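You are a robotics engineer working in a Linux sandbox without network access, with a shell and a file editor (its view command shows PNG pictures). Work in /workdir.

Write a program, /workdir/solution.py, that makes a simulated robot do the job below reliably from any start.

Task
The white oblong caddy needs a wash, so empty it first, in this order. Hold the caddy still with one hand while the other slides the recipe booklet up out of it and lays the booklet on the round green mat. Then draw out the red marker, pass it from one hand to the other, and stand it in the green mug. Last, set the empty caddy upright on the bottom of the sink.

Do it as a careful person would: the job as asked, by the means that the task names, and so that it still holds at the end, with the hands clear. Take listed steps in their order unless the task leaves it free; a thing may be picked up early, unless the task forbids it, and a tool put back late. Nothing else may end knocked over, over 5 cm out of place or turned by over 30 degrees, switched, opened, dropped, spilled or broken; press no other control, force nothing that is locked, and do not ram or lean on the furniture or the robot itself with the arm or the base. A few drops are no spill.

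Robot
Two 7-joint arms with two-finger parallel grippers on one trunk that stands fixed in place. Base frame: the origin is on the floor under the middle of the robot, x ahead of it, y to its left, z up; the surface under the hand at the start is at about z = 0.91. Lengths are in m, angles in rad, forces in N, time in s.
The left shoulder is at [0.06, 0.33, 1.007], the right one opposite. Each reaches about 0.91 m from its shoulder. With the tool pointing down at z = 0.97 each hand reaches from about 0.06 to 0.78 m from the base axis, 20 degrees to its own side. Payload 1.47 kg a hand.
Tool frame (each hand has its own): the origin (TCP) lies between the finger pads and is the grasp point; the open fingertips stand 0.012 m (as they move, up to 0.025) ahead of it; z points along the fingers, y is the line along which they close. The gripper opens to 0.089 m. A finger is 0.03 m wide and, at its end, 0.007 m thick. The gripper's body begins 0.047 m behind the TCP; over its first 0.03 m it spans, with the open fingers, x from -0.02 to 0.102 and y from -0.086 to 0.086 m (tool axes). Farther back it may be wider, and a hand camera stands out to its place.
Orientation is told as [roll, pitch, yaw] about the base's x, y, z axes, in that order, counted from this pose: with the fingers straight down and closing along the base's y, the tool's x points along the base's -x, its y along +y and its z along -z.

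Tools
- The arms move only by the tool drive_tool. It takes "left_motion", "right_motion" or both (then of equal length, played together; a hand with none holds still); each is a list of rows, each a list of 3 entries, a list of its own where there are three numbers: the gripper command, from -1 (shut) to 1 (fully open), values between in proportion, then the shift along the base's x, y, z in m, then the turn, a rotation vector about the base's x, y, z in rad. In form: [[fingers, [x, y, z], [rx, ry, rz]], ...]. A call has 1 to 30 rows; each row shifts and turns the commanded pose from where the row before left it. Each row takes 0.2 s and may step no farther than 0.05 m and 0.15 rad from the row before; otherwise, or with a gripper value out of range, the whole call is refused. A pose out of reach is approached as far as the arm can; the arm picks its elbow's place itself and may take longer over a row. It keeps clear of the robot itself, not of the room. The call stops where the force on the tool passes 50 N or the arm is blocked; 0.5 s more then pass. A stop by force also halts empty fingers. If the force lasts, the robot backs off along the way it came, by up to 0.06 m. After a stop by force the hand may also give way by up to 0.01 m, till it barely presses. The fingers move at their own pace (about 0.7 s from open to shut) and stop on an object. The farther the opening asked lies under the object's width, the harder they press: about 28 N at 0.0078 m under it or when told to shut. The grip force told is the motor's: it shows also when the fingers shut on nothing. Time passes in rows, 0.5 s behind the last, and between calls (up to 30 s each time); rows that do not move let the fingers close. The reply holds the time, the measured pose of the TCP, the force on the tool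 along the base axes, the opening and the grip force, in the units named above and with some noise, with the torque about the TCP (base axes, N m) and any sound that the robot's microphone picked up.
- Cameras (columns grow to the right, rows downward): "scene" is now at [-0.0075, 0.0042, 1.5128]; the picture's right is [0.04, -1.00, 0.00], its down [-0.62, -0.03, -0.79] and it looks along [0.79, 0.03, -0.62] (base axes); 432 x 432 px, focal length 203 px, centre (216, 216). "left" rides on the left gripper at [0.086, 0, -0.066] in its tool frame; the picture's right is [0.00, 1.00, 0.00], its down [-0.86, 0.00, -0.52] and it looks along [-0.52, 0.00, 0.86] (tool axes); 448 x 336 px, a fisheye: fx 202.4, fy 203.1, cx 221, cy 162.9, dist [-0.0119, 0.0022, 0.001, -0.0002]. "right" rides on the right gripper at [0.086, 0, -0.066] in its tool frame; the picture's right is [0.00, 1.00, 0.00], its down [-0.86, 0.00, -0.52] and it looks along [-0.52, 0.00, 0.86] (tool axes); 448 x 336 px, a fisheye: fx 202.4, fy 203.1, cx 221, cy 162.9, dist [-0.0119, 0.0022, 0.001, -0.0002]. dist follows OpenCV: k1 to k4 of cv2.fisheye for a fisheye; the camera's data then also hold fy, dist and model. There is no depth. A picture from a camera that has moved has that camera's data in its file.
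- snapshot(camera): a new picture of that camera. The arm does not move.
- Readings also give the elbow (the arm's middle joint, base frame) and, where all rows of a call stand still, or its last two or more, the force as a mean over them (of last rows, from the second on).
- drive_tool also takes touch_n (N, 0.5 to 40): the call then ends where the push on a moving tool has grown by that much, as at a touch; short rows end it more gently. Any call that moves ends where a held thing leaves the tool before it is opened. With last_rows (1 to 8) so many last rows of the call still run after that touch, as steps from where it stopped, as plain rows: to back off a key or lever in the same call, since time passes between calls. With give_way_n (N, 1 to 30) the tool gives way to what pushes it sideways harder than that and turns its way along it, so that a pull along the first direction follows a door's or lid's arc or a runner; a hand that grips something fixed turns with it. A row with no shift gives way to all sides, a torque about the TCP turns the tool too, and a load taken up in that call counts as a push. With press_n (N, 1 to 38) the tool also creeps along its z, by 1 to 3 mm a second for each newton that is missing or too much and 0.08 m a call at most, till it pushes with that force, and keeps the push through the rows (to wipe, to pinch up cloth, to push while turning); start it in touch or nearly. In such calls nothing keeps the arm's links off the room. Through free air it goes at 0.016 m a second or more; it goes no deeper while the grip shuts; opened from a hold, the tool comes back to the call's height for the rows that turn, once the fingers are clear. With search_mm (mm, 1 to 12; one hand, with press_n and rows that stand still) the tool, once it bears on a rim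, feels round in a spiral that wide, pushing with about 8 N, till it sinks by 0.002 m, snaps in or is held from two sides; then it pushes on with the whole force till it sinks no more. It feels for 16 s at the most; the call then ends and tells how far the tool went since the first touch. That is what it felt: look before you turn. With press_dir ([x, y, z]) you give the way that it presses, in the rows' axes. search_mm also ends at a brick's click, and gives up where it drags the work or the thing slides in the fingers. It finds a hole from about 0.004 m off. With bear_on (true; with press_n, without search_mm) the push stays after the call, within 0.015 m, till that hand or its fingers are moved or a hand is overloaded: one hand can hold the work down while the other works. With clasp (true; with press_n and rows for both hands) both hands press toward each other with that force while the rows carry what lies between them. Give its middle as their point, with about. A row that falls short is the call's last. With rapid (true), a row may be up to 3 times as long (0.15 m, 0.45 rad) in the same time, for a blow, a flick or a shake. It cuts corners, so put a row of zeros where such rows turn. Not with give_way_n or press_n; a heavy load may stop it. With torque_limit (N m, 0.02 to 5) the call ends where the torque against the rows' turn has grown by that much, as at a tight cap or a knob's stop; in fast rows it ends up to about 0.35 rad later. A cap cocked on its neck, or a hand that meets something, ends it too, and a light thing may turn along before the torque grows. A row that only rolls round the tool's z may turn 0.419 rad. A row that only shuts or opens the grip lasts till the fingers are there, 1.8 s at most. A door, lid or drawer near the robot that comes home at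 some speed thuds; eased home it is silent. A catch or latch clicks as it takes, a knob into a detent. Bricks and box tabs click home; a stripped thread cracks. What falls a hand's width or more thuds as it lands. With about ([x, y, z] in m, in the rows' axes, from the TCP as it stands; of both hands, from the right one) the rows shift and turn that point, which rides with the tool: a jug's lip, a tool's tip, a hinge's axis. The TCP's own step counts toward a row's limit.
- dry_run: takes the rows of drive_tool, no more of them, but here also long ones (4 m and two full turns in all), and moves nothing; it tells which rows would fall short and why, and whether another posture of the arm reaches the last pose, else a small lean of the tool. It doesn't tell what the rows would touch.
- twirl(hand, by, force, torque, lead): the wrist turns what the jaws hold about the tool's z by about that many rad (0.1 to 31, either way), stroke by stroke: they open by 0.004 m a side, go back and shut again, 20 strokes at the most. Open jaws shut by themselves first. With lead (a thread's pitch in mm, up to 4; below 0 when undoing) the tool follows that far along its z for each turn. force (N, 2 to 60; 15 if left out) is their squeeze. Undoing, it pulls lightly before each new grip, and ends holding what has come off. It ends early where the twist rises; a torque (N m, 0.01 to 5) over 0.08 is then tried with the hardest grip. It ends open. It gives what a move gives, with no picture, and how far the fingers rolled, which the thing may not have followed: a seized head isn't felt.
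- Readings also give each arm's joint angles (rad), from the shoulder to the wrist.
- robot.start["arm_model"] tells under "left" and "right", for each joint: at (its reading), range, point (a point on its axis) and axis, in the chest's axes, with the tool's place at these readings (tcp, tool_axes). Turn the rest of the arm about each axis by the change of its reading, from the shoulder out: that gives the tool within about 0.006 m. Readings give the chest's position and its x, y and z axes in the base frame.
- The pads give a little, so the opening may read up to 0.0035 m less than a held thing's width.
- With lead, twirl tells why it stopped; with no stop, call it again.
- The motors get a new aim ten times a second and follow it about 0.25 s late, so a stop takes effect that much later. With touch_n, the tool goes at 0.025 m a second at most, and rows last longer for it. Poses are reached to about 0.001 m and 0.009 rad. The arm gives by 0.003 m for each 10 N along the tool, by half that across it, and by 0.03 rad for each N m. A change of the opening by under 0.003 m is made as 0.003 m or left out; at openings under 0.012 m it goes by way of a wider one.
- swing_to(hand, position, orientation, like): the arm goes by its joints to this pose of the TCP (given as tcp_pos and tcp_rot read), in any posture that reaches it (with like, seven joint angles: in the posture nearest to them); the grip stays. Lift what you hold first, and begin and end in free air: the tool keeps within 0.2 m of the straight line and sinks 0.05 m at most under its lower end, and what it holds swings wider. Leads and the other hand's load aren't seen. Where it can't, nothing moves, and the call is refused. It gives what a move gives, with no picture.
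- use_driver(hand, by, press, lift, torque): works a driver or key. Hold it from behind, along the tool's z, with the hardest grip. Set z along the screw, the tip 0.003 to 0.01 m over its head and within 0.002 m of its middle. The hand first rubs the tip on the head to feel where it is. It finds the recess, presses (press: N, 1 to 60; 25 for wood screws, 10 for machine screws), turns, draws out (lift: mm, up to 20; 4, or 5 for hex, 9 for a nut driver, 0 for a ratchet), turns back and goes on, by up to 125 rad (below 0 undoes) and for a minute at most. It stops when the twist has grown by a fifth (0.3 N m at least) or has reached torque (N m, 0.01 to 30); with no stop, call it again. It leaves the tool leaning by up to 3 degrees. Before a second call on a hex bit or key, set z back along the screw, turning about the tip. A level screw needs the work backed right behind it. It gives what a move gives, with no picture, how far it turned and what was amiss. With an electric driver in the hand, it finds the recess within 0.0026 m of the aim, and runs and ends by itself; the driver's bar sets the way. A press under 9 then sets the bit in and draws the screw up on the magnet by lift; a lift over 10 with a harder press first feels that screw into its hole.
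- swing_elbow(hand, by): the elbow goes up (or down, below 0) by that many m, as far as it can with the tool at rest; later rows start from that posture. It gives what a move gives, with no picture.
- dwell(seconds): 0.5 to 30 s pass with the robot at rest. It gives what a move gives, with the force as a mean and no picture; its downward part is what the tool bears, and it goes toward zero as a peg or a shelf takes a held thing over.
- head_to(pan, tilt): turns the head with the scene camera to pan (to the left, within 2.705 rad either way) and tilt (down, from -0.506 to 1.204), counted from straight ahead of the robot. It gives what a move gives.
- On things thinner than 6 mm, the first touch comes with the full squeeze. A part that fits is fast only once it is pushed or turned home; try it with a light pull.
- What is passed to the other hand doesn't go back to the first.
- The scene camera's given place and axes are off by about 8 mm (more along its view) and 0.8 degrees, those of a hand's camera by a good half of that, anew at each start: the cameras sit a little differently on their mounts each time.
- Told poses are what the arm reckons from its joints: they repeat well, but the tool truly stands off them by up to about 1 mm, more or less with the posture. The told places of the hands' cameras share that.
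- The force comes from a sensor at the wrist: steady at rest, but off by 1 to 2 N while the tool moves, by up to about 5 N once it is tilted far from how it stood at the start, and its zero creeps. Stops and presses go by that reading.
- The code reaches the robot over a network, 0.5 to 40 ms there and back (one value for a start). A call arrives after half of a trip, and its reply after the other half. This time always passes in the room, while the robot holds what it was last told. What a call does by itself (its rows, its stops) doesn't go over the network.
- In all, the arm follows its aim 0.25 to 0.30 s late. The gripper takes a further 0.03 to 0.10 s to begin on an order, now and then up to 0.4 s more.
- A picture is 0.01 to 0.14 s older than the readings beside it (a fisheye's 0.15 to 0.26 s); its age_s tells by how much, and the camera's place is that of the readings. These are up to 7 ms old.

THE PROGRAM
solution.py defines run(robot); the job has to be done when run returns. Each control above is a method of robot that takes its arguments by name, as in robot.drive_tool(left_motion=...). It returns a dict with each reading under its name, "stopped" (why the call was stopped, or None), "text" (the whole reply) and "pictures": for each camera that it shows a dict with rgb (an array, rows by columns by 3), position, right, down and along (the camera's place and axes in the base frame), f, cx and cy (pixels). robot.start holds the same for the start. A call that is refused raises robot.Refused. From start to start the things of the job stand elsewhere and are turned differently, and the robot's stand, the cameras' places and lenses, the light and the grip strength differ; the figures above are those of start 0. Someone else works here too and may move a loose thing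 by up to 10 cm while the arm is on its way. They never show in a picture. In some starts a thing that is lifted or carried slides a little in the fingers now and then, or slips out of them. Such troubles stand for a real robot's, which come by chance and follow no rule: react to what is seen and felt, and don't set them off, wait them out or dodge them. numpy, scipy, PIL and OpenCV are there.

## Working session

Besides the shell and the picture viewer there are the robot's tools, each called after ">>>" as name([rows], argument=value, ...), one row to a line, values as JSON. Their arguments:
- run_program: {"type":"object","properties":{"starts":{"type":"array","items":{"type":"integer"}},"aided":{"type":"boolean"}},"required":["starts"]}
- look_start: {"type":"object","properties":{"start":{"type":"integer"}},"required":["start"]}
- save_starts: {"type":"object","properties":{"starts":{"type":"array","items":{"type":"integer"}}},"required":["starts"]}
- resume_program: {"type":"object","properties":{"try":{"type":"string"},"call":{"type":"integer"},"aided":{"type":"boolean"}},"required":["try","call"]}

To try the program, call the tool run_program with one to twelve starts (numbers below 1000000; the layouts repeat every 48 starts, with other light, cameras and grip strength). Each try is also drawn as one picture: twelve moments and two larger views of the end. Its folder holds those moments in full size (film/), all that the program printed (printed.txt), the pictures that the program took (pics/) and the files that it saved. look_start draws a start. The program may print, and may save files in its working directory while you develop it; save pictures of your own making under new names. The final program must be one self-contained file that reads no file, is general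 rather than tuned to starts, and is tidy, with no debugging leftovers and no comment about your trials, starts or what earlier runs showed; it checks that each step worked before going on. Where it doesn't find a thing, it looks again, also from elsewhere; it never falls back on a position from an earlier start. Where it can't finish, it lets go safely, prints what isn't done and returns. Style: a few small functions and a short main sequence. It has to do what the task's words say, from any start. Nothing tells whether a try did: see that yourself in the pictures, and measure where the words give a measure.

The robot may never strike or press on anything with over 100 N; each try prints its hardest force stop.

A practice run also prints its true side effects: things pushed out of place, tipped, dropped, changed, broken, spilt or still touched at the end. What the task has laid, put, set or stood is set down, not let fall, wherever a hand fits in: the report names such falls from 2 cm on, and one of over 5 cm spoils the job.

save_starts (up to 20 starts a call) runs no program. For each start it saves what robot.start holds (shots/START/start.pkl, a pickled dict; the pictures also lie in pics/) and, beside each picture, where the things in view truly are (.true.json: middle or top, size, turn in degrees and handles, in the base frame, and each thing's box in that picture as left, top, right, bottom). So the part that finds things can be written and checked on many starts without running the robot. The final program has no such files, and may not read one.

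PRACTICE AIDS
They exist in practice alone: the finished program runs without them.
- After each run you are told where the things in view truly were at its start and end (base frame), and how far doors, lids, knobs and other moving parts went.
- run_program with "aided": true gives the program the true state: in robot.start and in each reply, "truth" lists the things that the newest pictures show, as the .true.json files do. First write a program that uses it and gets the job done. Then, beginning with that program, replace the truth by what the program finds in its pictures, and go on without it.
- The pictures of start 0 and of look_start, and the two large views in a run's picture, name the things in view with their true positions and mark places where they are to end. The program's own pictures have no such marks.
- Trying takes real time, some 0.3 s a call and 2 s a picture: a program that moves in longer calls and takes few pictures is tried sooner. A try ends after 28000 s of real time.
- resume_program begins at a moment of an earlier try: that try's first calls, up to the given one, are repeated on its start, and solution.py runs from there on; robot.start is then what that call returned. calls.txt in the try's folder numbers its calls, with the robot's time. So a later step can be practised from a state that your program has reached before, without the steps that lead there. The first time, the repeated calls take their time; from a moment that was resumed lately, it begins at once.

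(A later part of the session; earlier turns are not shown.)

```bash
cd /workdir && cat src/h_job.py src/i_steps.py
```

```text
# ---------------------------------------------------------------- moving

def rows_along(start, poses, pace):
    """Steps along the poses, in lots of at most 30 that each ease in and out."""
    path = np.concatenate([[start], poses])
    steps = step_between(path[:-1], path[1:])
    effort = np.maximum(np.linalg.norm(steps[:, :3], axis=1) / 0.045, np.linalg.norm(steps[:, 3:], axis=1) / 0.135)
    marks = np.cumsum(np.r_[0, effort / pace + 1e-9])
    lots = int(marks[-1] / 19) + 1
    t = np.linspace(0, 1, int(1.5 * marks[-1] / lots) + 3)
    for lot in range(lots):
        where = np.interp((lot + t * t * (3 - 2 * t)) * marks[-1] / lots, marks, np.arange(len(path)))
        k = np.minimum(where.astype(int), len(steps) - 1)
        points = stepped(path[k], steps[k] * (where - k)[:, None])
        yield step_between(points[:-1], points[1:])


class Job:
    """The robot, and what is known of the room."""

    def __init__(self, robot):
        self.robot, self.rng = robot, np.random.default_rng(0)
        self.arms = self.left, self.right = Arm("left", robot.start), Arm("right", robot.start)
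        self.mounts, self.tints = dict.fromkeys(CAMERAS, HERE), {}
        self.unexplored = [block(shift(0.75, 0, 0.56), (1, 2, 1.12))]
        self.at = {}                          # poses of the things that no hand carries
        self.stowed = {"booklet": booklet_in_slot(-0.012, 11), "marker": MARKER_IN_CADDY}
        self.passed = False                   # whether the marker has changed hands

    def note(self, name, pose):
        """Record where a thing is; what is in the caddy goes along with it."""
        self.at[name] = pose
        if name == "caddy":
            self.at.update({thing: pose @ place for thing, place in self.stowed.items()})
        elif name in BALLS:
            self.stowed.pop(name, None)
            place = inv(self.at["caddy"]) @ pose
            if abs(place[2, 2]) > 0.3 and obstacle("caddy", HERE)(load_of(name, place)[:, :3]).min() == 0:
                self.stowed[name] = place

    def floor(self):
        """Points all over the wood beside the sink and the sink's floor."""
        counter = grid(np.arange(-0.31, 0.3, 0.015), np.arange(-0.82, -0.26, 0.015), [0])
        bowl = grid(np.arange(-0.15, 0.151, 0.015), np.arange(-0.195, 0.2, 0.015), [SINK_FLOOR - TOP])
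        return placed(self.at["sink"], np.vstack([counter, bowl]))

    def obstacles(self, arm, *but):
        """All that is in the arm's way, but for the things named; with no arm given, all but the arms."""
        things = [obstacle(name, pose) for name, pose in self.at.items() if name not in ("sink", *but)]
        others = [balls(other.spheres(load=other.load)) for other in self.arms if arm not in (None, other)]
        return (room(self.at["sink"]) if "sink" in self.at else []) + self.unexplored + things + others

    def take(self, arm, name):
        arm.hold(name, self.at.pop(name))
        self.stowed.pop(name, None)

    def leave(self, arm):
        """Record that the hand no longer carries its thing."""
        self.note(arm.holds, arm.pose @ arm.held)
        arm.holds, arm.load = None, NO_LOAD

    def send(self, arm, steps, **stops):
        """Drive the rows; tell whether they ended at the touch that was asked for."""
        rows = [[2 * arm.opening / OPEN - 1, step[:3].tolist(), step[3:].tolist()] for step in steps]
        reply = self.robot.drive_tool(**{arm.side + "_motion": rows}, **stops)
        stopped = reply["stopped"] or ""
        for each in self.arms:
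            each.read(reply)
        DBG.sent(self, arm, reply, len(rows), stops)
        for each in self.arms:
            if each.holds and each.width < WIDTHS[each.holds] - 0.0045:
                name = each.holds
                self.leave(each)
                each.engaged = True
                raise Trouble(f"the {name} slipped out of the {each.side} hand")
        if stopped and "as much as was asked" not in stopped:
            raise Trouble(stopped)
        return bool(stopped)

    def drive(self, arm, *poses, pace=1.0, **stops):
        """Lead the tool through the poses; tell whether it ended early at a touch."""
        return any(self.send(arm, steps, **stops) for steps in rows_along(arm.pose, poses, pace))

    def fingers(self, arm, opening):
        if abs(opening - arm.opening) > 0.001:
            arm.opening = opening
            self.send(arm, np.zeros((1, 6)))

    def risk(self, arm, poses):
        """Cost of carrying along paths: best low, well over the counter and, for the caddy, upright."""
        if not arm.holds:
            return 0
        load = placed(poses, arm.load[:, :3])
        outside = np.maximum(self.at["sink"][0, 3] - 0.24 - load[..., 0].mean(-1), 0)
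        tilt = (1 - (poses @ arm.held)[..., 2, 2]) * (arm.holds == "caddy")
        return (25 * np.maximum(load[..., 2].min(-1) - TOP - 0.05, 0) + 100 * outside + 100 * tilt).mean(0)

    def travel(self, arm, legs, bias=0, outlook=None):
        """Go to the first pose of the best way through the legs; give that way's index."""
        found = plan(arm, legs, self.rng, bias, outlook, lambda poses: self.risk(arm, poses))
        if not found:
            raise OutOfReach(f"the {arm.side} arm finds no free way")
        way, path, cost = found
        DBG.note('plan', arm.side, way, round(cost, 1))
        arm.opening, arm.engaged = 0 if arm.holds else legs[0].width, False
        self.drive(arm, *path)
        return way


# ---------------------------------------------------------------- gripping and letting go

def grasp_legs(grips, opening, obstacles, stand_off=0.065):
    return [Leg(grips @ back(stand_off), opening, NO_LOAD, obstacles), Leg(grips, opening, NO_LOAD, obstacles)]


def best_cost(arm, legs, bias=0):
    return rank(arm, legs, bias)[1][:1].min(initial=np.inf)


def look_again(job, name):
    """Bring up to date what is known, above all of the thing named."""
    views = look(job)
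    notice_changes(job, views, name)
    if name in job.at:
        locate(job, name, views)


def reach_for(job, arm, name, ways, outlook=None):
    """Go to the first pose of one of ways() and look again; give that way's poses once they still hold."""
    for _ in range(5):
        way = job.travel(arm, *ways(), outlook)
        look_again(job, name)
        legs = ways()[0]
        DBG.note("reach", name, round(apart(legs[0].poses[way], arm.pose), 4), rehearse(arm, arm.q[None], legs, np.array([way]))[0])
        if apart(legs[0].poses[way], arm.pose) < 0.02 and rehearse(arm, arm.q[None], legs, np.array([way]))[0] < np.inf:
            arm.engaged = True
            job.drive(arm, legs[0].poses[way])
            return [leg.poses[way] for leg in legs[1:]]
    raise Trouble(f"the {name} does not stay in one place")


def close_on(job, arm, name, grip):
    """Feel the way to the grip, shut the fingers and check that the thing is between them."""
    if job.drive(arm, grip, touch_n=6):
        if apart(arm.pose, grip) > 0.006:
            raise Trouble(f"the {arm.side} hand met something on its way to the {name}")
        job.drive(arm, arm.pose @ back(0.004))
    job.fingers(arm, 0)
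    if abs(arm.width - WIDTHS[name]) > 0.004:
        raise Trouble(f"the {arm.side} hand missed the {name}")


def pick(job, arm, name, ways):
    """Grip the thing in one of the ways and take it to that way's last pose."""
    grip, free = reach_for(job, arm, name, ways)
    close_on(job, arm, name, grip)
    job.take(arm, name)
    job.drive(arm, free, pace=0.4)
    arm.engaged = False


def set_down(job, arm, name, standing):
    """Lower the held thing till it stands on the thing named, which must be where it was seen."""
    touched = (job.drive(arm, up(0.02) @ standing, touch_n=5, pace=0.5)
               or job.drive(arm, up(-0.025) @ standing, touch_n=3, pace=0.1))
    if not touched or arm.pose[2, 3] > standing[2, 3] + 0.04:
        raise Trouble(f"the {arm.holds} did not come to stand where the {name} should be")
    DBG.note("short of floor", round(arm.pose[2, 3] - standing[2, 3], 4))
    before = job.at[name]
    notice_changes(job, look(job))
    if apart(job.at[name], before) > 0.02:
        raise Trouble(f"the {name} has moved")


def let_go(job, arm, opening):
    job.leave(arm)
    job.fingers(arm, opening)


def withdraw(job, arm):
    """Take the hand out from among things: up with what it holds, else open and back."""
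    if arm.engaged and arm.holds:
        job.drive(arm, up(0.1) @ arm.pose, pace=0.4)
    elif arm.engaged:
        job.fingers(arm, arm.opening or min(arm.width + 0.025, OPEN))
        job.drive(arm, arm.pose @ back(0.07), pace=0.4)
    arm.engaged = False


def stand_back(job, *arms):
    for arm in arms:
        withdraw(job, arm)
        park(job, arm)


# ---------------------------------------------------------------- the caddy

def grip_caddy_end(job, arm, grips, bias, outlook):
    def ways():
        above = [block(job.at["booklet"] @ up(0.06), BOOKLET + [0, 0, 0.12])] if "booklet" in job.stowed else []
        return grasp_legs(job.at["caddy"] @ grips, OPEN, job.obstacles(arm) + above), bias
    close_on(job, arm, "caddy", reach_for(job, arm, "caddy", ways, outlook)[0])
    job.note("caddy", arm.pose @ arm.clamped("caddy", job.at["caddy"]))


def best_slide(job, arm, q, grip):
    """The cost and the tool's last pose of the best slide of the caddy toward the robot."""
    spots, around = counter_spots(job.at["sink"], job.at["caddy"]), job.obstacles(arm, "caddy", *job.stowed)
    moves = spots @ inv(job.at["caddy"])
    load = np.vstack([load_of(name, inv(grip) @ job.at[name]) for name in ("caddy", *job.stowed)])
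    legs = [Leg(np.tile(up(0.004) @ grip, (len(spots), 1, 1)), CADDY[1], load, around),
            Leg(up(0.004) @ moves @ grip, CADDY[1], load, around), Leg(moves @ grip @ back(0.07), OPEN, NO_LOAD, around)]
    cost = rehearse(arm, np.tile(q, (len(spots), 1)), legs, np.arange(len(spots)))[0]
    cost += 40 * np.hypot(spots[:, 0, 3] - 0.45, spots[:, 1, 3] + 0.03) + 2 * abs(moves[:, 0, 1])
    return cost.min(), moves[cost.argmin()] @ grip


def bring_closer(job):
    """Slide the caddy to where both arms reach it well."""
    for arm in job.arms:
        with suppress(OutOfReach):
            grip_caddy_end(job, arm, DRAGS, 20 * abs(DRAGS[:, 0, 1]),
                           lambda way, q: best_slide(job, arm, q[-1], job.at["caddy"] @ DRAGS[way])[0])
            cost, goal = best_slide(job, arm, arm.q, arm.pose)
            DBG.note("slide", arm.side, cost)
            if cost < np.inf:
                job.take(arm, "caddy")
                job.drive(arm, up(0.004) @ arm.pose, up(0.004) @ goal, goal, pace=0.4)
                let_go(job, arm, OPEN)
            return regroup(job)


def hold_caddy(job):
    """Hold the caddy with the left hand, in a way that leaves the booklet to the right one."""
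    legs, bias = booklet_ways(job, job.obstacles(None, "booklet"))
    ways, _, postures = rank(job.right, legs, bias)
    picks = np.arange(len(ways))[::len(ways) // 80 + 1]

    def booklet_cost(_, left_postures):
        left = [balls(job.left.spheres(left_postures[-1], CADDY[1]))]
        beside = [leg._replace(obstacles=leg.obstacles + left) for leg in legs]
        return (rehearse(job.right, postures[picks, 0], beside, ways[picks])[0] + bias[ways[picks]]).min(initial=np.inf)
    grip_caddy_end(job, job.left, HOLDS, 0, booklet_cost)


def lift_caddy(job):
    def ways():
        grips = job.at["caddy"] @ CARRIES
        lift = Leg(up(0.03) @ grips, CADDY[1], NO_LOAD, job.obstacles(arm, "caddy"))
        return grasp_legs(grips, OPEN, job.obstacles(arm)) + [lift], 2 * abs(CARRIES[:, 0, 2])
    arm = job.left
    pick(job, arm, "caddy", ways)


def caddy_to_sink(job):
    arm = job.left
    if not arm.holds:
        lift_caddy(job)
    standing, around = sink_spots(job.at["sink"]) @ inv(arm.held), job.obstacles(arm)
    way = job.travel(arm, [Leg(up(0.21) @ standing, CADDY[1], arm.load, around), Leg(up(0.02) @ standing, CADDY[1], arm.load, around),
                           Leg(standing, 0.08, NO_LOAD, around), Leg(up(0.21) @ standing, 0.08, NO_LOAD, around)])
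    arm.engaged = True
    set_down(job, arm, "sink", standing[way])
    let_go(job, arm, 0.08)
    job.drive(arm, up(0.21) @ standing[way], pace=0.6)
    arm.engaged = False
    locate(job, "caddy")
    park(job, arm)
    if job.at["caddy"][2, 3] > SINK_FLOOR + 0.02:
        raise Trouble("the caddy does not stand in the sink")


# ---------------------------------------------------------------- the booklet

def booklet_ways(job, obstacles):
    """Ways to grip the booklet and slide it out; the slot lets it lean toward the arm meanwhile."""
    caddy, place = job.at["caddy"], job.stowed["booklet"]
    axis = place[:3, 2] * np.sign(place[2, 2])
    grips = turn(Y, np.degrees(np.arcsin(axis[0]))) @ BOOKLET_GRIPS
    leans, x, z = grid((9, 3), (5, -15, -35)), place[0, 3], max(place[2, 3] - BOOKLET[2] / 2, 0.006)
    firsts = np.concatenate([caddy @ booklet_in_slot(x, np.copysign(lean, axis[1]), z) @ grips for lean, _ in leans])
    lasts = np.concatenate([caddy @ booklet_in_slot(x, lean, 0.125) @ grips for _, lean in leans])
    off_centre = abs(np.cross(BOOKLET_GRIPS[:, :3, 3], BOOKLET_GRIPS[:, :3, 2])[:, 1])
    bias = np.add.outer(([9, 5] - leans) @ [0.1, 0.02], 8 * off_centre).ravel()
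    standing = obstacles + [obstacle("booklet", job.at["booklet"])]
    return grasp_legs(firsts, 0.08, standing) + [Leg(lasts, BOOKLET[1], NO_LOAD, obstacles)], bias


def lay_booklet(job):
    """Stand the booklet's far edge on the mat and let its near edge down on the lower finger."""
    arm, gap = job.right, 0.042

    def ways():
        standing, reach = lay_ways(job.at["mat"], arm.held)
        low, around = np.array([let_down(pose, reach, gap) for pose in standing]), job.obstacles(arm)
        out = low.copy()
        out[:, :2, 3] -= 0.06 * low[:, :2, 2]
        margin = counter_margin(job.at["sink"], placed(standing, [[0, 0, reach]])[:, 0])
        return [Leg(up(0.05) @ standing, BOOKLET[1], arm.load, around), Leg(up(0.015) @ standing, BOOKLET[1], arm.load, around),
                Leg(low, gap, NO_LOAD, around), Leg(out, gap, NO_LOAD, around),
                Leg(up(0.06) @ out, gap, NO_LOAD, around)], 500 * np.maximum(0.05 - margin, 0)
    set_down(job, arm, "mat", up(-0.015) @ reach_for(job, arm, "mat", ways)[0])
    standing = arm.pose
    reach = (standing[2, 3] - TOP - MAT_HEIGHT) / -standing[2, 2]
    let_go(job, arm, gap)
    job.note("booklet", aimed(standing[:3, 2] * [1, 1, 0], Z, job.at["mat"][:3, 3] + 0.009 * Z))
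    job.drive(arm, *[let_down(standing, reach, gap, share) for share in np.linspace(0.2, 1, 5)], pace=0.3)
    job.drive(arm, shift(-0.06 * standing[:2, 2], 0) @ arm.pose, pace=0.15)
    job.drive(arm, up(0.06) @ arm.pose)
    arm.engaged = False


def booklet_to_mat(job):
    if "booklet" in job.stowed:
        hold_caddy(job)
        pick(job, job.right, "booklet", lambda: booklet_ways(job, job.obstacles(job.right, "booklet")))
    if job.right.holds:
        lay_booklet(job)
    stand_back(job, job.right, job.left)
    look_again(job, "booklet")
    off = job.at["booklet"][:3, 3] - job.at["mat"][:3, 3]
    DBG.note("booklet off", off.round(3))
    if np.hypot(*off[:2]) > 0.05 or off[2] > 0.025:
        raise Trouble("the booklet does not lie on the mat")


# ---------------------------------------------------------------- the marker

def pick_marker(job, arm):
    """Draw the marker out of what it stands in, or lift it from where it lies."""
    def ways():
        axis, at, around = job.at["marker"][:3, 2], job.at["marker"][:3, 3], job.obstacles(arm, "marker")
        marker = aimed(axis, np.cross(Z, axis + 1e-6 * X), at)
        if abs(axis[2]) > 0.3:
            marker = marker if axis[2] < 0 else marker @ OTHER_END
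            grips, pull = marker @ CAP_GRIPS, shift(-0.13 * marker[:3, 2])
        else:
            grips, pull = marker @ np.resize(CROSS_GRIPS, CAP_GRIPS.shape), up(0.05)
        return grasp_legs(grips, 0.045, job.obstacles(arm), 0.05) + [Leg(pull @ grips, 0.015, NO_LOAD, around)], 0
    pick(job, arm, "marker", ways)


def mug_legs(job, held, obstacles):
    standing, load = mug_ways(job.at["mug"], held), load_of("marker", held)
    return [Leg(up(0.075) @ standing @ back(0.075), 0.014, load, obstacles), Leg(up(0.115) @ standing, 0.014, load, obstacles),
            Leg(up(0.004) @ standing, 0.014, load, obstacles), Leg(standing @ back(0.004), 0.022, NO_LOAD, obstacles),
            Leg(standing @ back(0.07), 0.022, NO_LOAD, obstacles)]


def pass_marker(job):
    """Offer the marker over the counter, and take it in a grip that suits the mug."""
    giver, taker = job.arms
    kinds = np.array([on_marker(0, depth, lean, 0.011) for depth, lean in product(np.arange(0.04, 0.057, 0.004), (-45, -58))])
    prices = [best_cost(taker, mug_legs(job, inv(kind), job.obstacles(None))) for kind in kinds]
    takes = np.concatenate([turn(Z, about) @ kinds for about in range(0, 360, 30)])

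    def ways(marker, giving):
        around, grips = job.obstacles(None) + [balls(giving)], marker @ takes
        legs = grasp_legs(grips, 0.04, around + [obstacle("marker", marker)]) + [Leg(grips, 0.014, NO_LOAD, around)]
        return legs, np.tile(prices, 12)
    near = max(job.at["sink"][0, 3] - 0.2, 0.4)
    places = (near, 0, 1.11), (near + 0.08, -0.05, 1.11), (near + 0.03, -0.02, 1.17)
    offers = spread(places, [turn(X, tilt) @ turn(Z, yaw) @ turn(Y, 180) @ inv(giver.held)
                             for tilt, yaw in product((-20, 0, 20), range(0, 360, 30))])
    around = job.obstacles(giver)
    job.travel(giver, [Leg(offers, 0.014, giver.load, around), Leg(offers @ back(0.07), 0.04, NO_LOAD, around)], 0,
               lambda way, q: best_cost(taker, *ways(offers[way] @ giver.held, giver.spheres(q[0]))))
    giver.engaged = True
    close_on(job, taker, "marker", reach_for(job, taker, "marker", lambda: ways(giver.pose @ giver.held, giver.spheres()))[0])
    job.leave(giver)
    job.take(taker, "marker")
    job.passed = True
    stand_back(job, giver)


def stand_marker(job):
    arm = job.right
    above, low, *_ = reach_for(job, arm, "mug", lambda: (mug_legs(job, arm.held, job.obstacles(arm)), 0))
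    job.drive(arm, above)
    set_down(job, arm, "mug", up(-0.004) @ low)
    let_go(job, arm, 0.022)
    stand_back(job, arm)


def marker_to_mug(job):
    if "marker" in job.at:
        pick_marker(job, job.right if job.passed else job.left)
    if not job.passed:
        pass_marker(job)
    stand_marker(job)
    over_mug = placed(job.at["mug"], grid(*[np.linspace(-0.045, 0.045, 10)] * 2, [MUG_HEIGHT + 0.015]))
    views = look(job)
    DBG.note("red over mug", np.sum([view.colour_at("red", over_mug) for view in views], 0)[1].max())
    if not len(showing(views, "red", over_mug, 1, 0.7)):
        raise Trouble("the marker does not stand in the mug")


# ---------------------------------------------------------------- the job

def regroup(job):
    """Bring the hands back into free air and see where everything is by now."""
    for arm in sorted(job.arms, key=lambda arm: bool(arm.holds)):
        with suppress(Trouble):
            stand_back(job, arm)
    views = look(job)
    for arm in job.arms:
        if arm.holds == "marker":
            measure_in_hand(job, arm, views)
    for name in ("caddy", "mat", "mug", "booklet", "marker"):
        if name in job.at:
            with suppress(Trouble):
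                locate(job, name, views)


def persist(job, step):
    """Try a step till it has worked, each time from how things then are."""
    for tries_left in range(5, -1, -1):
        try:
            return step(job)
        except (Trouble, job.robot.Refused) as trouble:
            if not tries_left:
                raise
            print("Trying again:", trouble)
            DBG.note("TROUBLE", trouble)
            regroup(job)
            if isinstance(trouble, OutOfReach) and not any(arm.holds for arm in job.arms):
                with suppress(Trouble):
                    bring_closer(job)


def put_aside(job, arm):
    """Set what the hand holds down on a free part of the counter."""
    spots = counter_spots(job.at["sink"], shift(arm.pose[:2, 3], placed(arm.pose, arm.load[:, :3])[:, 2].min()))
    poses = up(0.05) @ spots @ shift(-arm.pose[:2, 3], -placed(arm.pose, arm.load[:, :3])[:, 2].min()) @ arm.pose
    with suppress(OutOfReach):
        job.travel(arm, [Leg(poses, arm.width, arm.load, job.obstacles(arm))])
    arm.engaged = True
    job.drive(arm, shift(0, 0, SINK_FLOOR - arm.pose[2, 3]) @ arm.pose, touch_n=4)
    let_go(job, arm, arm.width + 0.02)


def run(robot):
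    job = Job(robot)
    DBG.begin(job)
    to_do = {"find the things": survey, "lay the booklet on the mat": booklet_to_mat,
             "stand the marker in the mug": marker_to_mug, "set the caddy in the sink": caddy_to_sink}
    try:
        for task, step in list(to_do.items()):
            persist(job, step)
            del to_do[task]
    except (Trouble, robot.Refused) as trouble:
        for arm in job.arms:
            with suppress(Trouble, robot.Refused):
                if arm.holds:
                    put_aside(job, arm)
                stand_back(job, arm)
        print(f"Not done, since {trouble}:", ", ".join(to_do))
```

```bash
cd /workdir && cat src/z_dbg.py summ.py show.py data.py fake.py sum.sh; ls runs | tail -30
```

```text
import pickle, time, traceback
def dprint(*a):
    if DBG.console: print(*a)
    else:
        with open('dbg.txt','a') as f: print(*a,file=f)
class DBG:
    console = False
    log = []; truth = {}; t = 0; last = None; fresh = {}; pics = {}; shown = {}
    def begin(job):
        DBG.t0 = time.time(); DBG.job = job
        DBG.keep(job.robot.start)
    def keep(reply):
        new = {t["name"] + ("_goal" if "top" in t else ""): t for t in reply.get("truth") or []}
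        job = DBG.job
        for k, t in new.items():
            f = "top" if "top" in t else "centre"
            if k in DBG.truth and np.linalg.norm(np.subtract(t[f], DBG.truth[k][f])) > 0.004 and k[:4] in ("whit", "mug_", "gree") and not (k[:4] == "whit" and "caddy" not in job.at):
                dprint("   MOVED", k, DBG.truth[k][f], DBG.truth[k].get("yaw"), "->", t[f], t.get("yaw"))
        DBG.truth.update(new)
        return new
    def sent(job, arm, reply, n, stops):
        DBG.t = reply["time"]; DBG.last = reply; DBG.keep(reply)
        dprint(f"{reply['time']:6.1f} {arm.side[0]} n={n} {stops or ''} p={reply[arm.side+'_tcp_pos']} w={arm.width} F={reply[arm.side+'_wrist_force']} q={np.round(arm.q,1).tolist()}",
              ("STOP " + reply["stopped"][:90]) if reply["stopped"] else "", reply.get("heard", ""))
    def note(*a): dprint("   #", *a)
    def pic(job, c, r):
        if c == "scene": DBG.fresh = {}; DBG.pics = {}
        DBG.pics[c] = r["pictures"][c]; DBG.fresh.update(DBG.keep(r))
        if r.get("heard"): dprint("   heard", r["heard"])
        if c == "right":
            tag = "/".join(f.name for f in traceback.extract_stack()[:-2] if f.name not in ("run", "persist", "<module>", "real_run", "_run_module_as_main", "_run_code", "reach_for", "look_again"))[-60:]
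            DBG.log.append(dict(tag=tag, t=DBG.t, pics=DBG.pics, truth=dict(DBG.truth), fresh=DBG.fresh, at=dict(job.at), stowed=dict(job.stowed), mounts=dict(job.mounts), tints=dict(job.tints),
                            arms={a.side: dict(q=a.q, pose=a.pose, width=a.width, holds=a.holds, held=a.held, load=a.load) for a in job.arms}))
            dprint("   look", len(DBG.log) - 1, tag)
        return r
    def error(name, pose, T=None):
        T = DBG.fresh if T is None else T
        try:
            if name == "caddy":
                c = T["white recipe caddy"]; d = step_between(shift(c["centre"][:2], c["centre"][2] - 0.047) @ turn(Z, c["yaw"]), pose)
                return np.round(np.r_[d[:3] * 1000, (np.degrees(d[5]) + 90) % 180 - 90])
            if name in ("mat", "sink") or name == "mug" and "mug_goal" in T:
                return np.round(1000 * (pose[:2, 3] - T[dict(mat="green trivet_goal", sink="sink bowl inside_goal", mug="mug_goal")[name]]["top"][:2]))
            if name == "mug":
                m = T["mug"]; a = np.radians(m["yaw"]); return np.round(1000 * (pose[:2, 3] - np.array(m["centre"][:2]) + 0.018 * np.array([np.cos(a), np.sin(a)])))
            if name == "booklet":
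                b = T["recipe booklet"]; return np.round(np.r_[1000 * (pose[:3, 3] - b["centre"]), np.degrees(np.arccos(abs(pose[2, 2]))) - b["tilt"]])
            if name == "marker":
                cap, body = np.array(T["marker cap"]["centre"]), np.array(T["red marker"]["centre"]); a = (body - cap) / np.linalg.norm(body - cap)
                if pose[:3, 2] @ a < 0: pose = pose @ OTHER_END
                return np.round(np.r_[1000 * (pose[:3, 3] - cap + 0.0245 * a), np.degrees(np.arccos(min(1, pose[:3, 2] @ a)))])
        except KeyError: return None
    def found(job, name, within, fits, best):
        dprint("   found", name, within, " ".join(f"{f.score:.0f}:{f.support:.2f}" for f in fits), best and best.pose[:3, 3].round(3), "err", best and DBG.error(name, best.pose))
    def end(job):
        dprint("real", time.time() - DBG.t0, "cpu", time.process_time())
        pickle.dump(dict(start=job.robot.start, log=DBG.log), open("log.pkl", "wb"))
real_run = run
def run(robot):
    try: real_run(robot)
    except Exception: dprint(traceback.format_exc()); raise
    finally: DBG.end(DBG.job)
import sys,glob,re,numpy as np
for d in sorted(sum((glob.glob('runs/'+a+'*') for a in sys.argv[1:]),[]),key=lambda s:(s[:8],int(s.split('start')[1]))):
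    out=[];plans=[];sh=[];last='';prev='';lk=''
    for l in open(d+'/dbg.txt'):
        w=l.split()
        if not w: continue
        if w[0]=='look': lk=w[1]
        if w[0]=='#' and w[1]=='plan' and float(w[4])>9: plans.append(w[2][0]+str(round(float(w[4]))))
        if 'short of floor' in l: sh.append(round(float(w[-1])*1000))
        if 'TROUBLE' in l: out.append(f"L{lk} TROUBLE "+' '.join(w[2:])[:70]+'  <'+last[:120]+'>')
        if w[0]=='MOVED' and prev!='MOVED': out.append(f"L{lk} "+l.strip()[:110])
        if 'booklet off' in l: sh.append('off%.0f'%(1000*np.hypot(*[float(x) for x in re.findall(r'-?\d\.\d*',l)[:2]])))
        if 'red over' in l: sh.append('red%.1f'%float(w[-1]))
        if w[0]=='found' and 'err [' in l:
            e=[abs(float(x)) for x in re.findall(r'-?\d+\.',l.split('err')[1])]
            if max(e)>9: out.append(f"L{lk} "+l.strip())
        if re.match(r'\d+\.\d',w[0]):
            last=l.strip();F=np.linalg.norm(eval(re.search(r'F=(\[.*?\])',l)[1]))
            if F>9 or 'thud' in l or 'click' in l: out.append(f"L{lk} "+re.sub(r'q=\[.*?\]','',l.strip())[:150])
        if w[0]=='heard' or 'Error' in l: out.append(f"L{lk} "+l.strip())
        if w[0]!='look': prev=w[0] if w[0]=='MOVED' else ''
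    print(d[5:],'plans',*plans,'|',*sh)
    for o in out[:14]: print('    ',o)
import sys,glob
from dev import *
run=glob.glob('runs/'+sys.argv[1]+'*')[0]
L=pickle.load(open(run+'/log.pkl','rb'))['log']
ims=[]
for a in sys.argv[2].split(','):
    i=int(a.rstrip('slr'))
    for c in ('scene','left','right'):
        if c[0] in a and c in L[i]['pics']:
            im=L[i]['pics'][c]['rgb'].copy()
            if c=='scene': im=np.ascontiguousarray(im[40:376])
            cv2.putText(im,f"{i}{c[0]} {L[i]['tag']}",(3,14),0,0.5,(255,0,0)); ims.append(im)
mont(ims,int(sys.argv[3]) if len(sys.argv)>3 else 4,'v/a.png')
import glob,pickle,numpy as np,solution as S,sys,time
from dev import *
S.DBG.console=True
def load(run):
    d=pickle.load(open(glob.glob('runs/'+run)[0]+'/log.pkl','rb')); return d['start'],d['log']
def draw(v,shape,pose,col=(255,0,255),im=None):
    im=v.picture['rgb'].copy() if im is None else im
    loc=S.inv(v.pose)@pose;eye=S.inv(loc)[:3,3]
    for c,P in shape:
        f=[P[:,k]@eye>(P[:,0]*P[:,k]).sum(1) for k in (2,3)]
        for a,b in v.pixels(S.placed(loc,P[f[0]!=f[1],:2])): cv2.line(im,tuple(np.int32(np.clip(a,-3e3,3e3)*16)),tuple(np.int32(np.clip(b,-3e3,3e3)*16)),col,1,cv2.LINE_AA,4)
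    return im
class Stub:
    class Refused(Exception): pass
    def __init__(s,start): s.start=start
    def snapshot(s,camera): return dict(pictures={camera:s.e['pics'][camera]},truth=list(s.e['fresh'].values()))
    def head_to(s,**k): pass
S.park=lambda *a:None
S.look_from_elsewhere=lambda *a:print('   ELSEWHERE')
def goto(job,e,full=False):
    job.robot.e=e
    for a in job.arms:
        d=e['arms'][a.side];a.q,a.pose,a.width=d['q'],d['pose'],max(d['width'],0.001)
        if full: a.holds,a.held,a.load=d['holds'],d['held'],d['load']
    if full: job.at,job.stowed,job.mounts,job.tints=dict(e['at']),dict(e['stowed']),dict(e['mounts']),dict(e['tints'])
def newjob(st):
    job=S.Job(Stub(st));S.DBG.job=job;S.DBG.truth={};S.DBG.log=[];S.DBG.t0=0;return job
import pickle,sys,time,numpy as np
import solution as S
ALL=pickle.load(open('all.pkl','rb'))
class Fake:
    class Refused(Exception): pass
    def __init__(s,n):
        s.start=pickle.load(open(f'shots/{n}/start.pkl','rb')); T=dict(ALL[n]); c=T['white recipe caddy']
        if 'mug' not in T and 'mug_goal' not in T: T['mug_goal']=dict(name='mug',top=[c['centre'][0]+0.22,c['centre'][1]-0.02,0.917])
        s.T=T; s.r=dict(s.start); s.A={h:S.Arm(h,s.start) for h in ('left','right')}; s.t=0; s.w={}
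    def head_to(s,pan,tilt): return dict(s.r)
    def drive_tool(s,touch_n=None,**k):
        for key,rows in k.items():
            if not key.endswith('motion'): continue
            h=key.split('_')[0];A=s.A[h];assert len(rows)<=30
            for g,d,w in rows:
                assert np.linalg.norm(d)<=0.05 and np.linalg.norm(w)<=0.15,(d,w)
                for _ in range(2):
                    A.pose=S.stepped(A.pose,np.r_[d,w]/2); q,m=A.toward(A.q[None],A.pose[None],3); A.q=q[0]
                    if m[0]>0.003 or (A.q<A.limits[:,0]).any() or (A.q>A.limits[:,1]).any(): print('!!LIMIT',h,A.q,m)
            s.t+=0.2*len(rows)+0.5
            s.r.update({h+'_joint angles':A.q.tolist(),h+'_tcp_pos':A.pose[:3,3].round(4).tolist(),h+'_width':(g+1)/2*0.089 or s.w[h],'time':s.t,'stopped':None,
              h+'_tcp_rot':S.Rotation.from_matrix(A.pose[:3,:3]*[-1,1,-1]).as_euler('xyz').tolist()})
        return dict(s.r)
def tp(T,name):
    if name=='caddy': c=T['white recipe caddy']; return S.shift(c['centre'][:2],0.91)@S.turn(S.Z,c['yaw'])
    if name=='mat': return S.shift(T['green trivet_goal']['top'][:2],0.91)
    if name=='sink': return S.shift(T['sink bowl inside_goal']['top'][:2],0.91)
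    if 'mug_goal' in T: return S.shift(T['mug_goal']['top'][:2],0.91)
    m=T['mug'];a=np.radians(m['yaw']);return S.shift(np.array(m['centre'][:2])-0.018*np.array([np.cos(a),np.sin(a)]),0.91)
def survey(job):
    for a in job.arms: S.park(job,a)
    for n in ('sink','caddy','mat','mug'): job.note(n,tp(job.robot.T,n))
    job.unexplored=[]
S.survey=survey;S.look=lambda job:[];S.locate=S.notice_changes=S.measure_in_hand=lambda *a:None;S.showing=lambda *a:[1]
oc=S.close_on
def close_on(job,arm,name,grip):
    job.robot.w[arm.side]=S.WIDTHS[name];oc(job,arm,name,grip)
    if name=='marker' and arm is job.right: print('   # passz',round((job.left.pose@job.left.held)[2,3],2) if job.left.holds else 0)
S.close_on=close_on
S.set_down=lambda job,arm,name,standing:job.drive(arm,standing)
on=S.DBG.note
class V:
    def colour_at(s,c,p): return np.zeros((2,1))
S.look=lambda job:[V()]
if __name__=='__main__':
    for n in map(int,sys.argv[1:]):
        S.DBG.truth={};S.DBG.console=True;S.DBG.end=lambda job:None;t=time.time();print('=== start',n)
        S.run(Fake(n));print('took',round(time.time()-t,1),'sim',round(S.DBG.t),flush=True)
cat "$@" | awk '/=== start/{printf "\n%s:",$3} /# plan/{if($5>4)printf " %s%d",substr($3,1,1),$5} /LIMIT/{printf " LIMIT"} /passz/{printf " z%s",$3} /# slide/{printf " [slide %s %d]",$3,$4} /TROUBLE/{printf " [T:%s %s]",$4,$6} /Not done|Error/{printf " [%s]",$0} /took/{printf " (%d,%s)",$2,$4}' | sort -n; echo
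007_start1
008_start16
009_start12
009_start17
009_start2
009_start21
009_start26
009_start3
009_start30
009_start4
009_start5
009_start6
009_start7
009_start9
010_start2
010_start21
010_start5
010_start9
011_start0
011_start12
011_start14
011_start17
011_start20
011_start23
011_start31
011_start39
011_start4
011_start40
011_start45
011_start8
```

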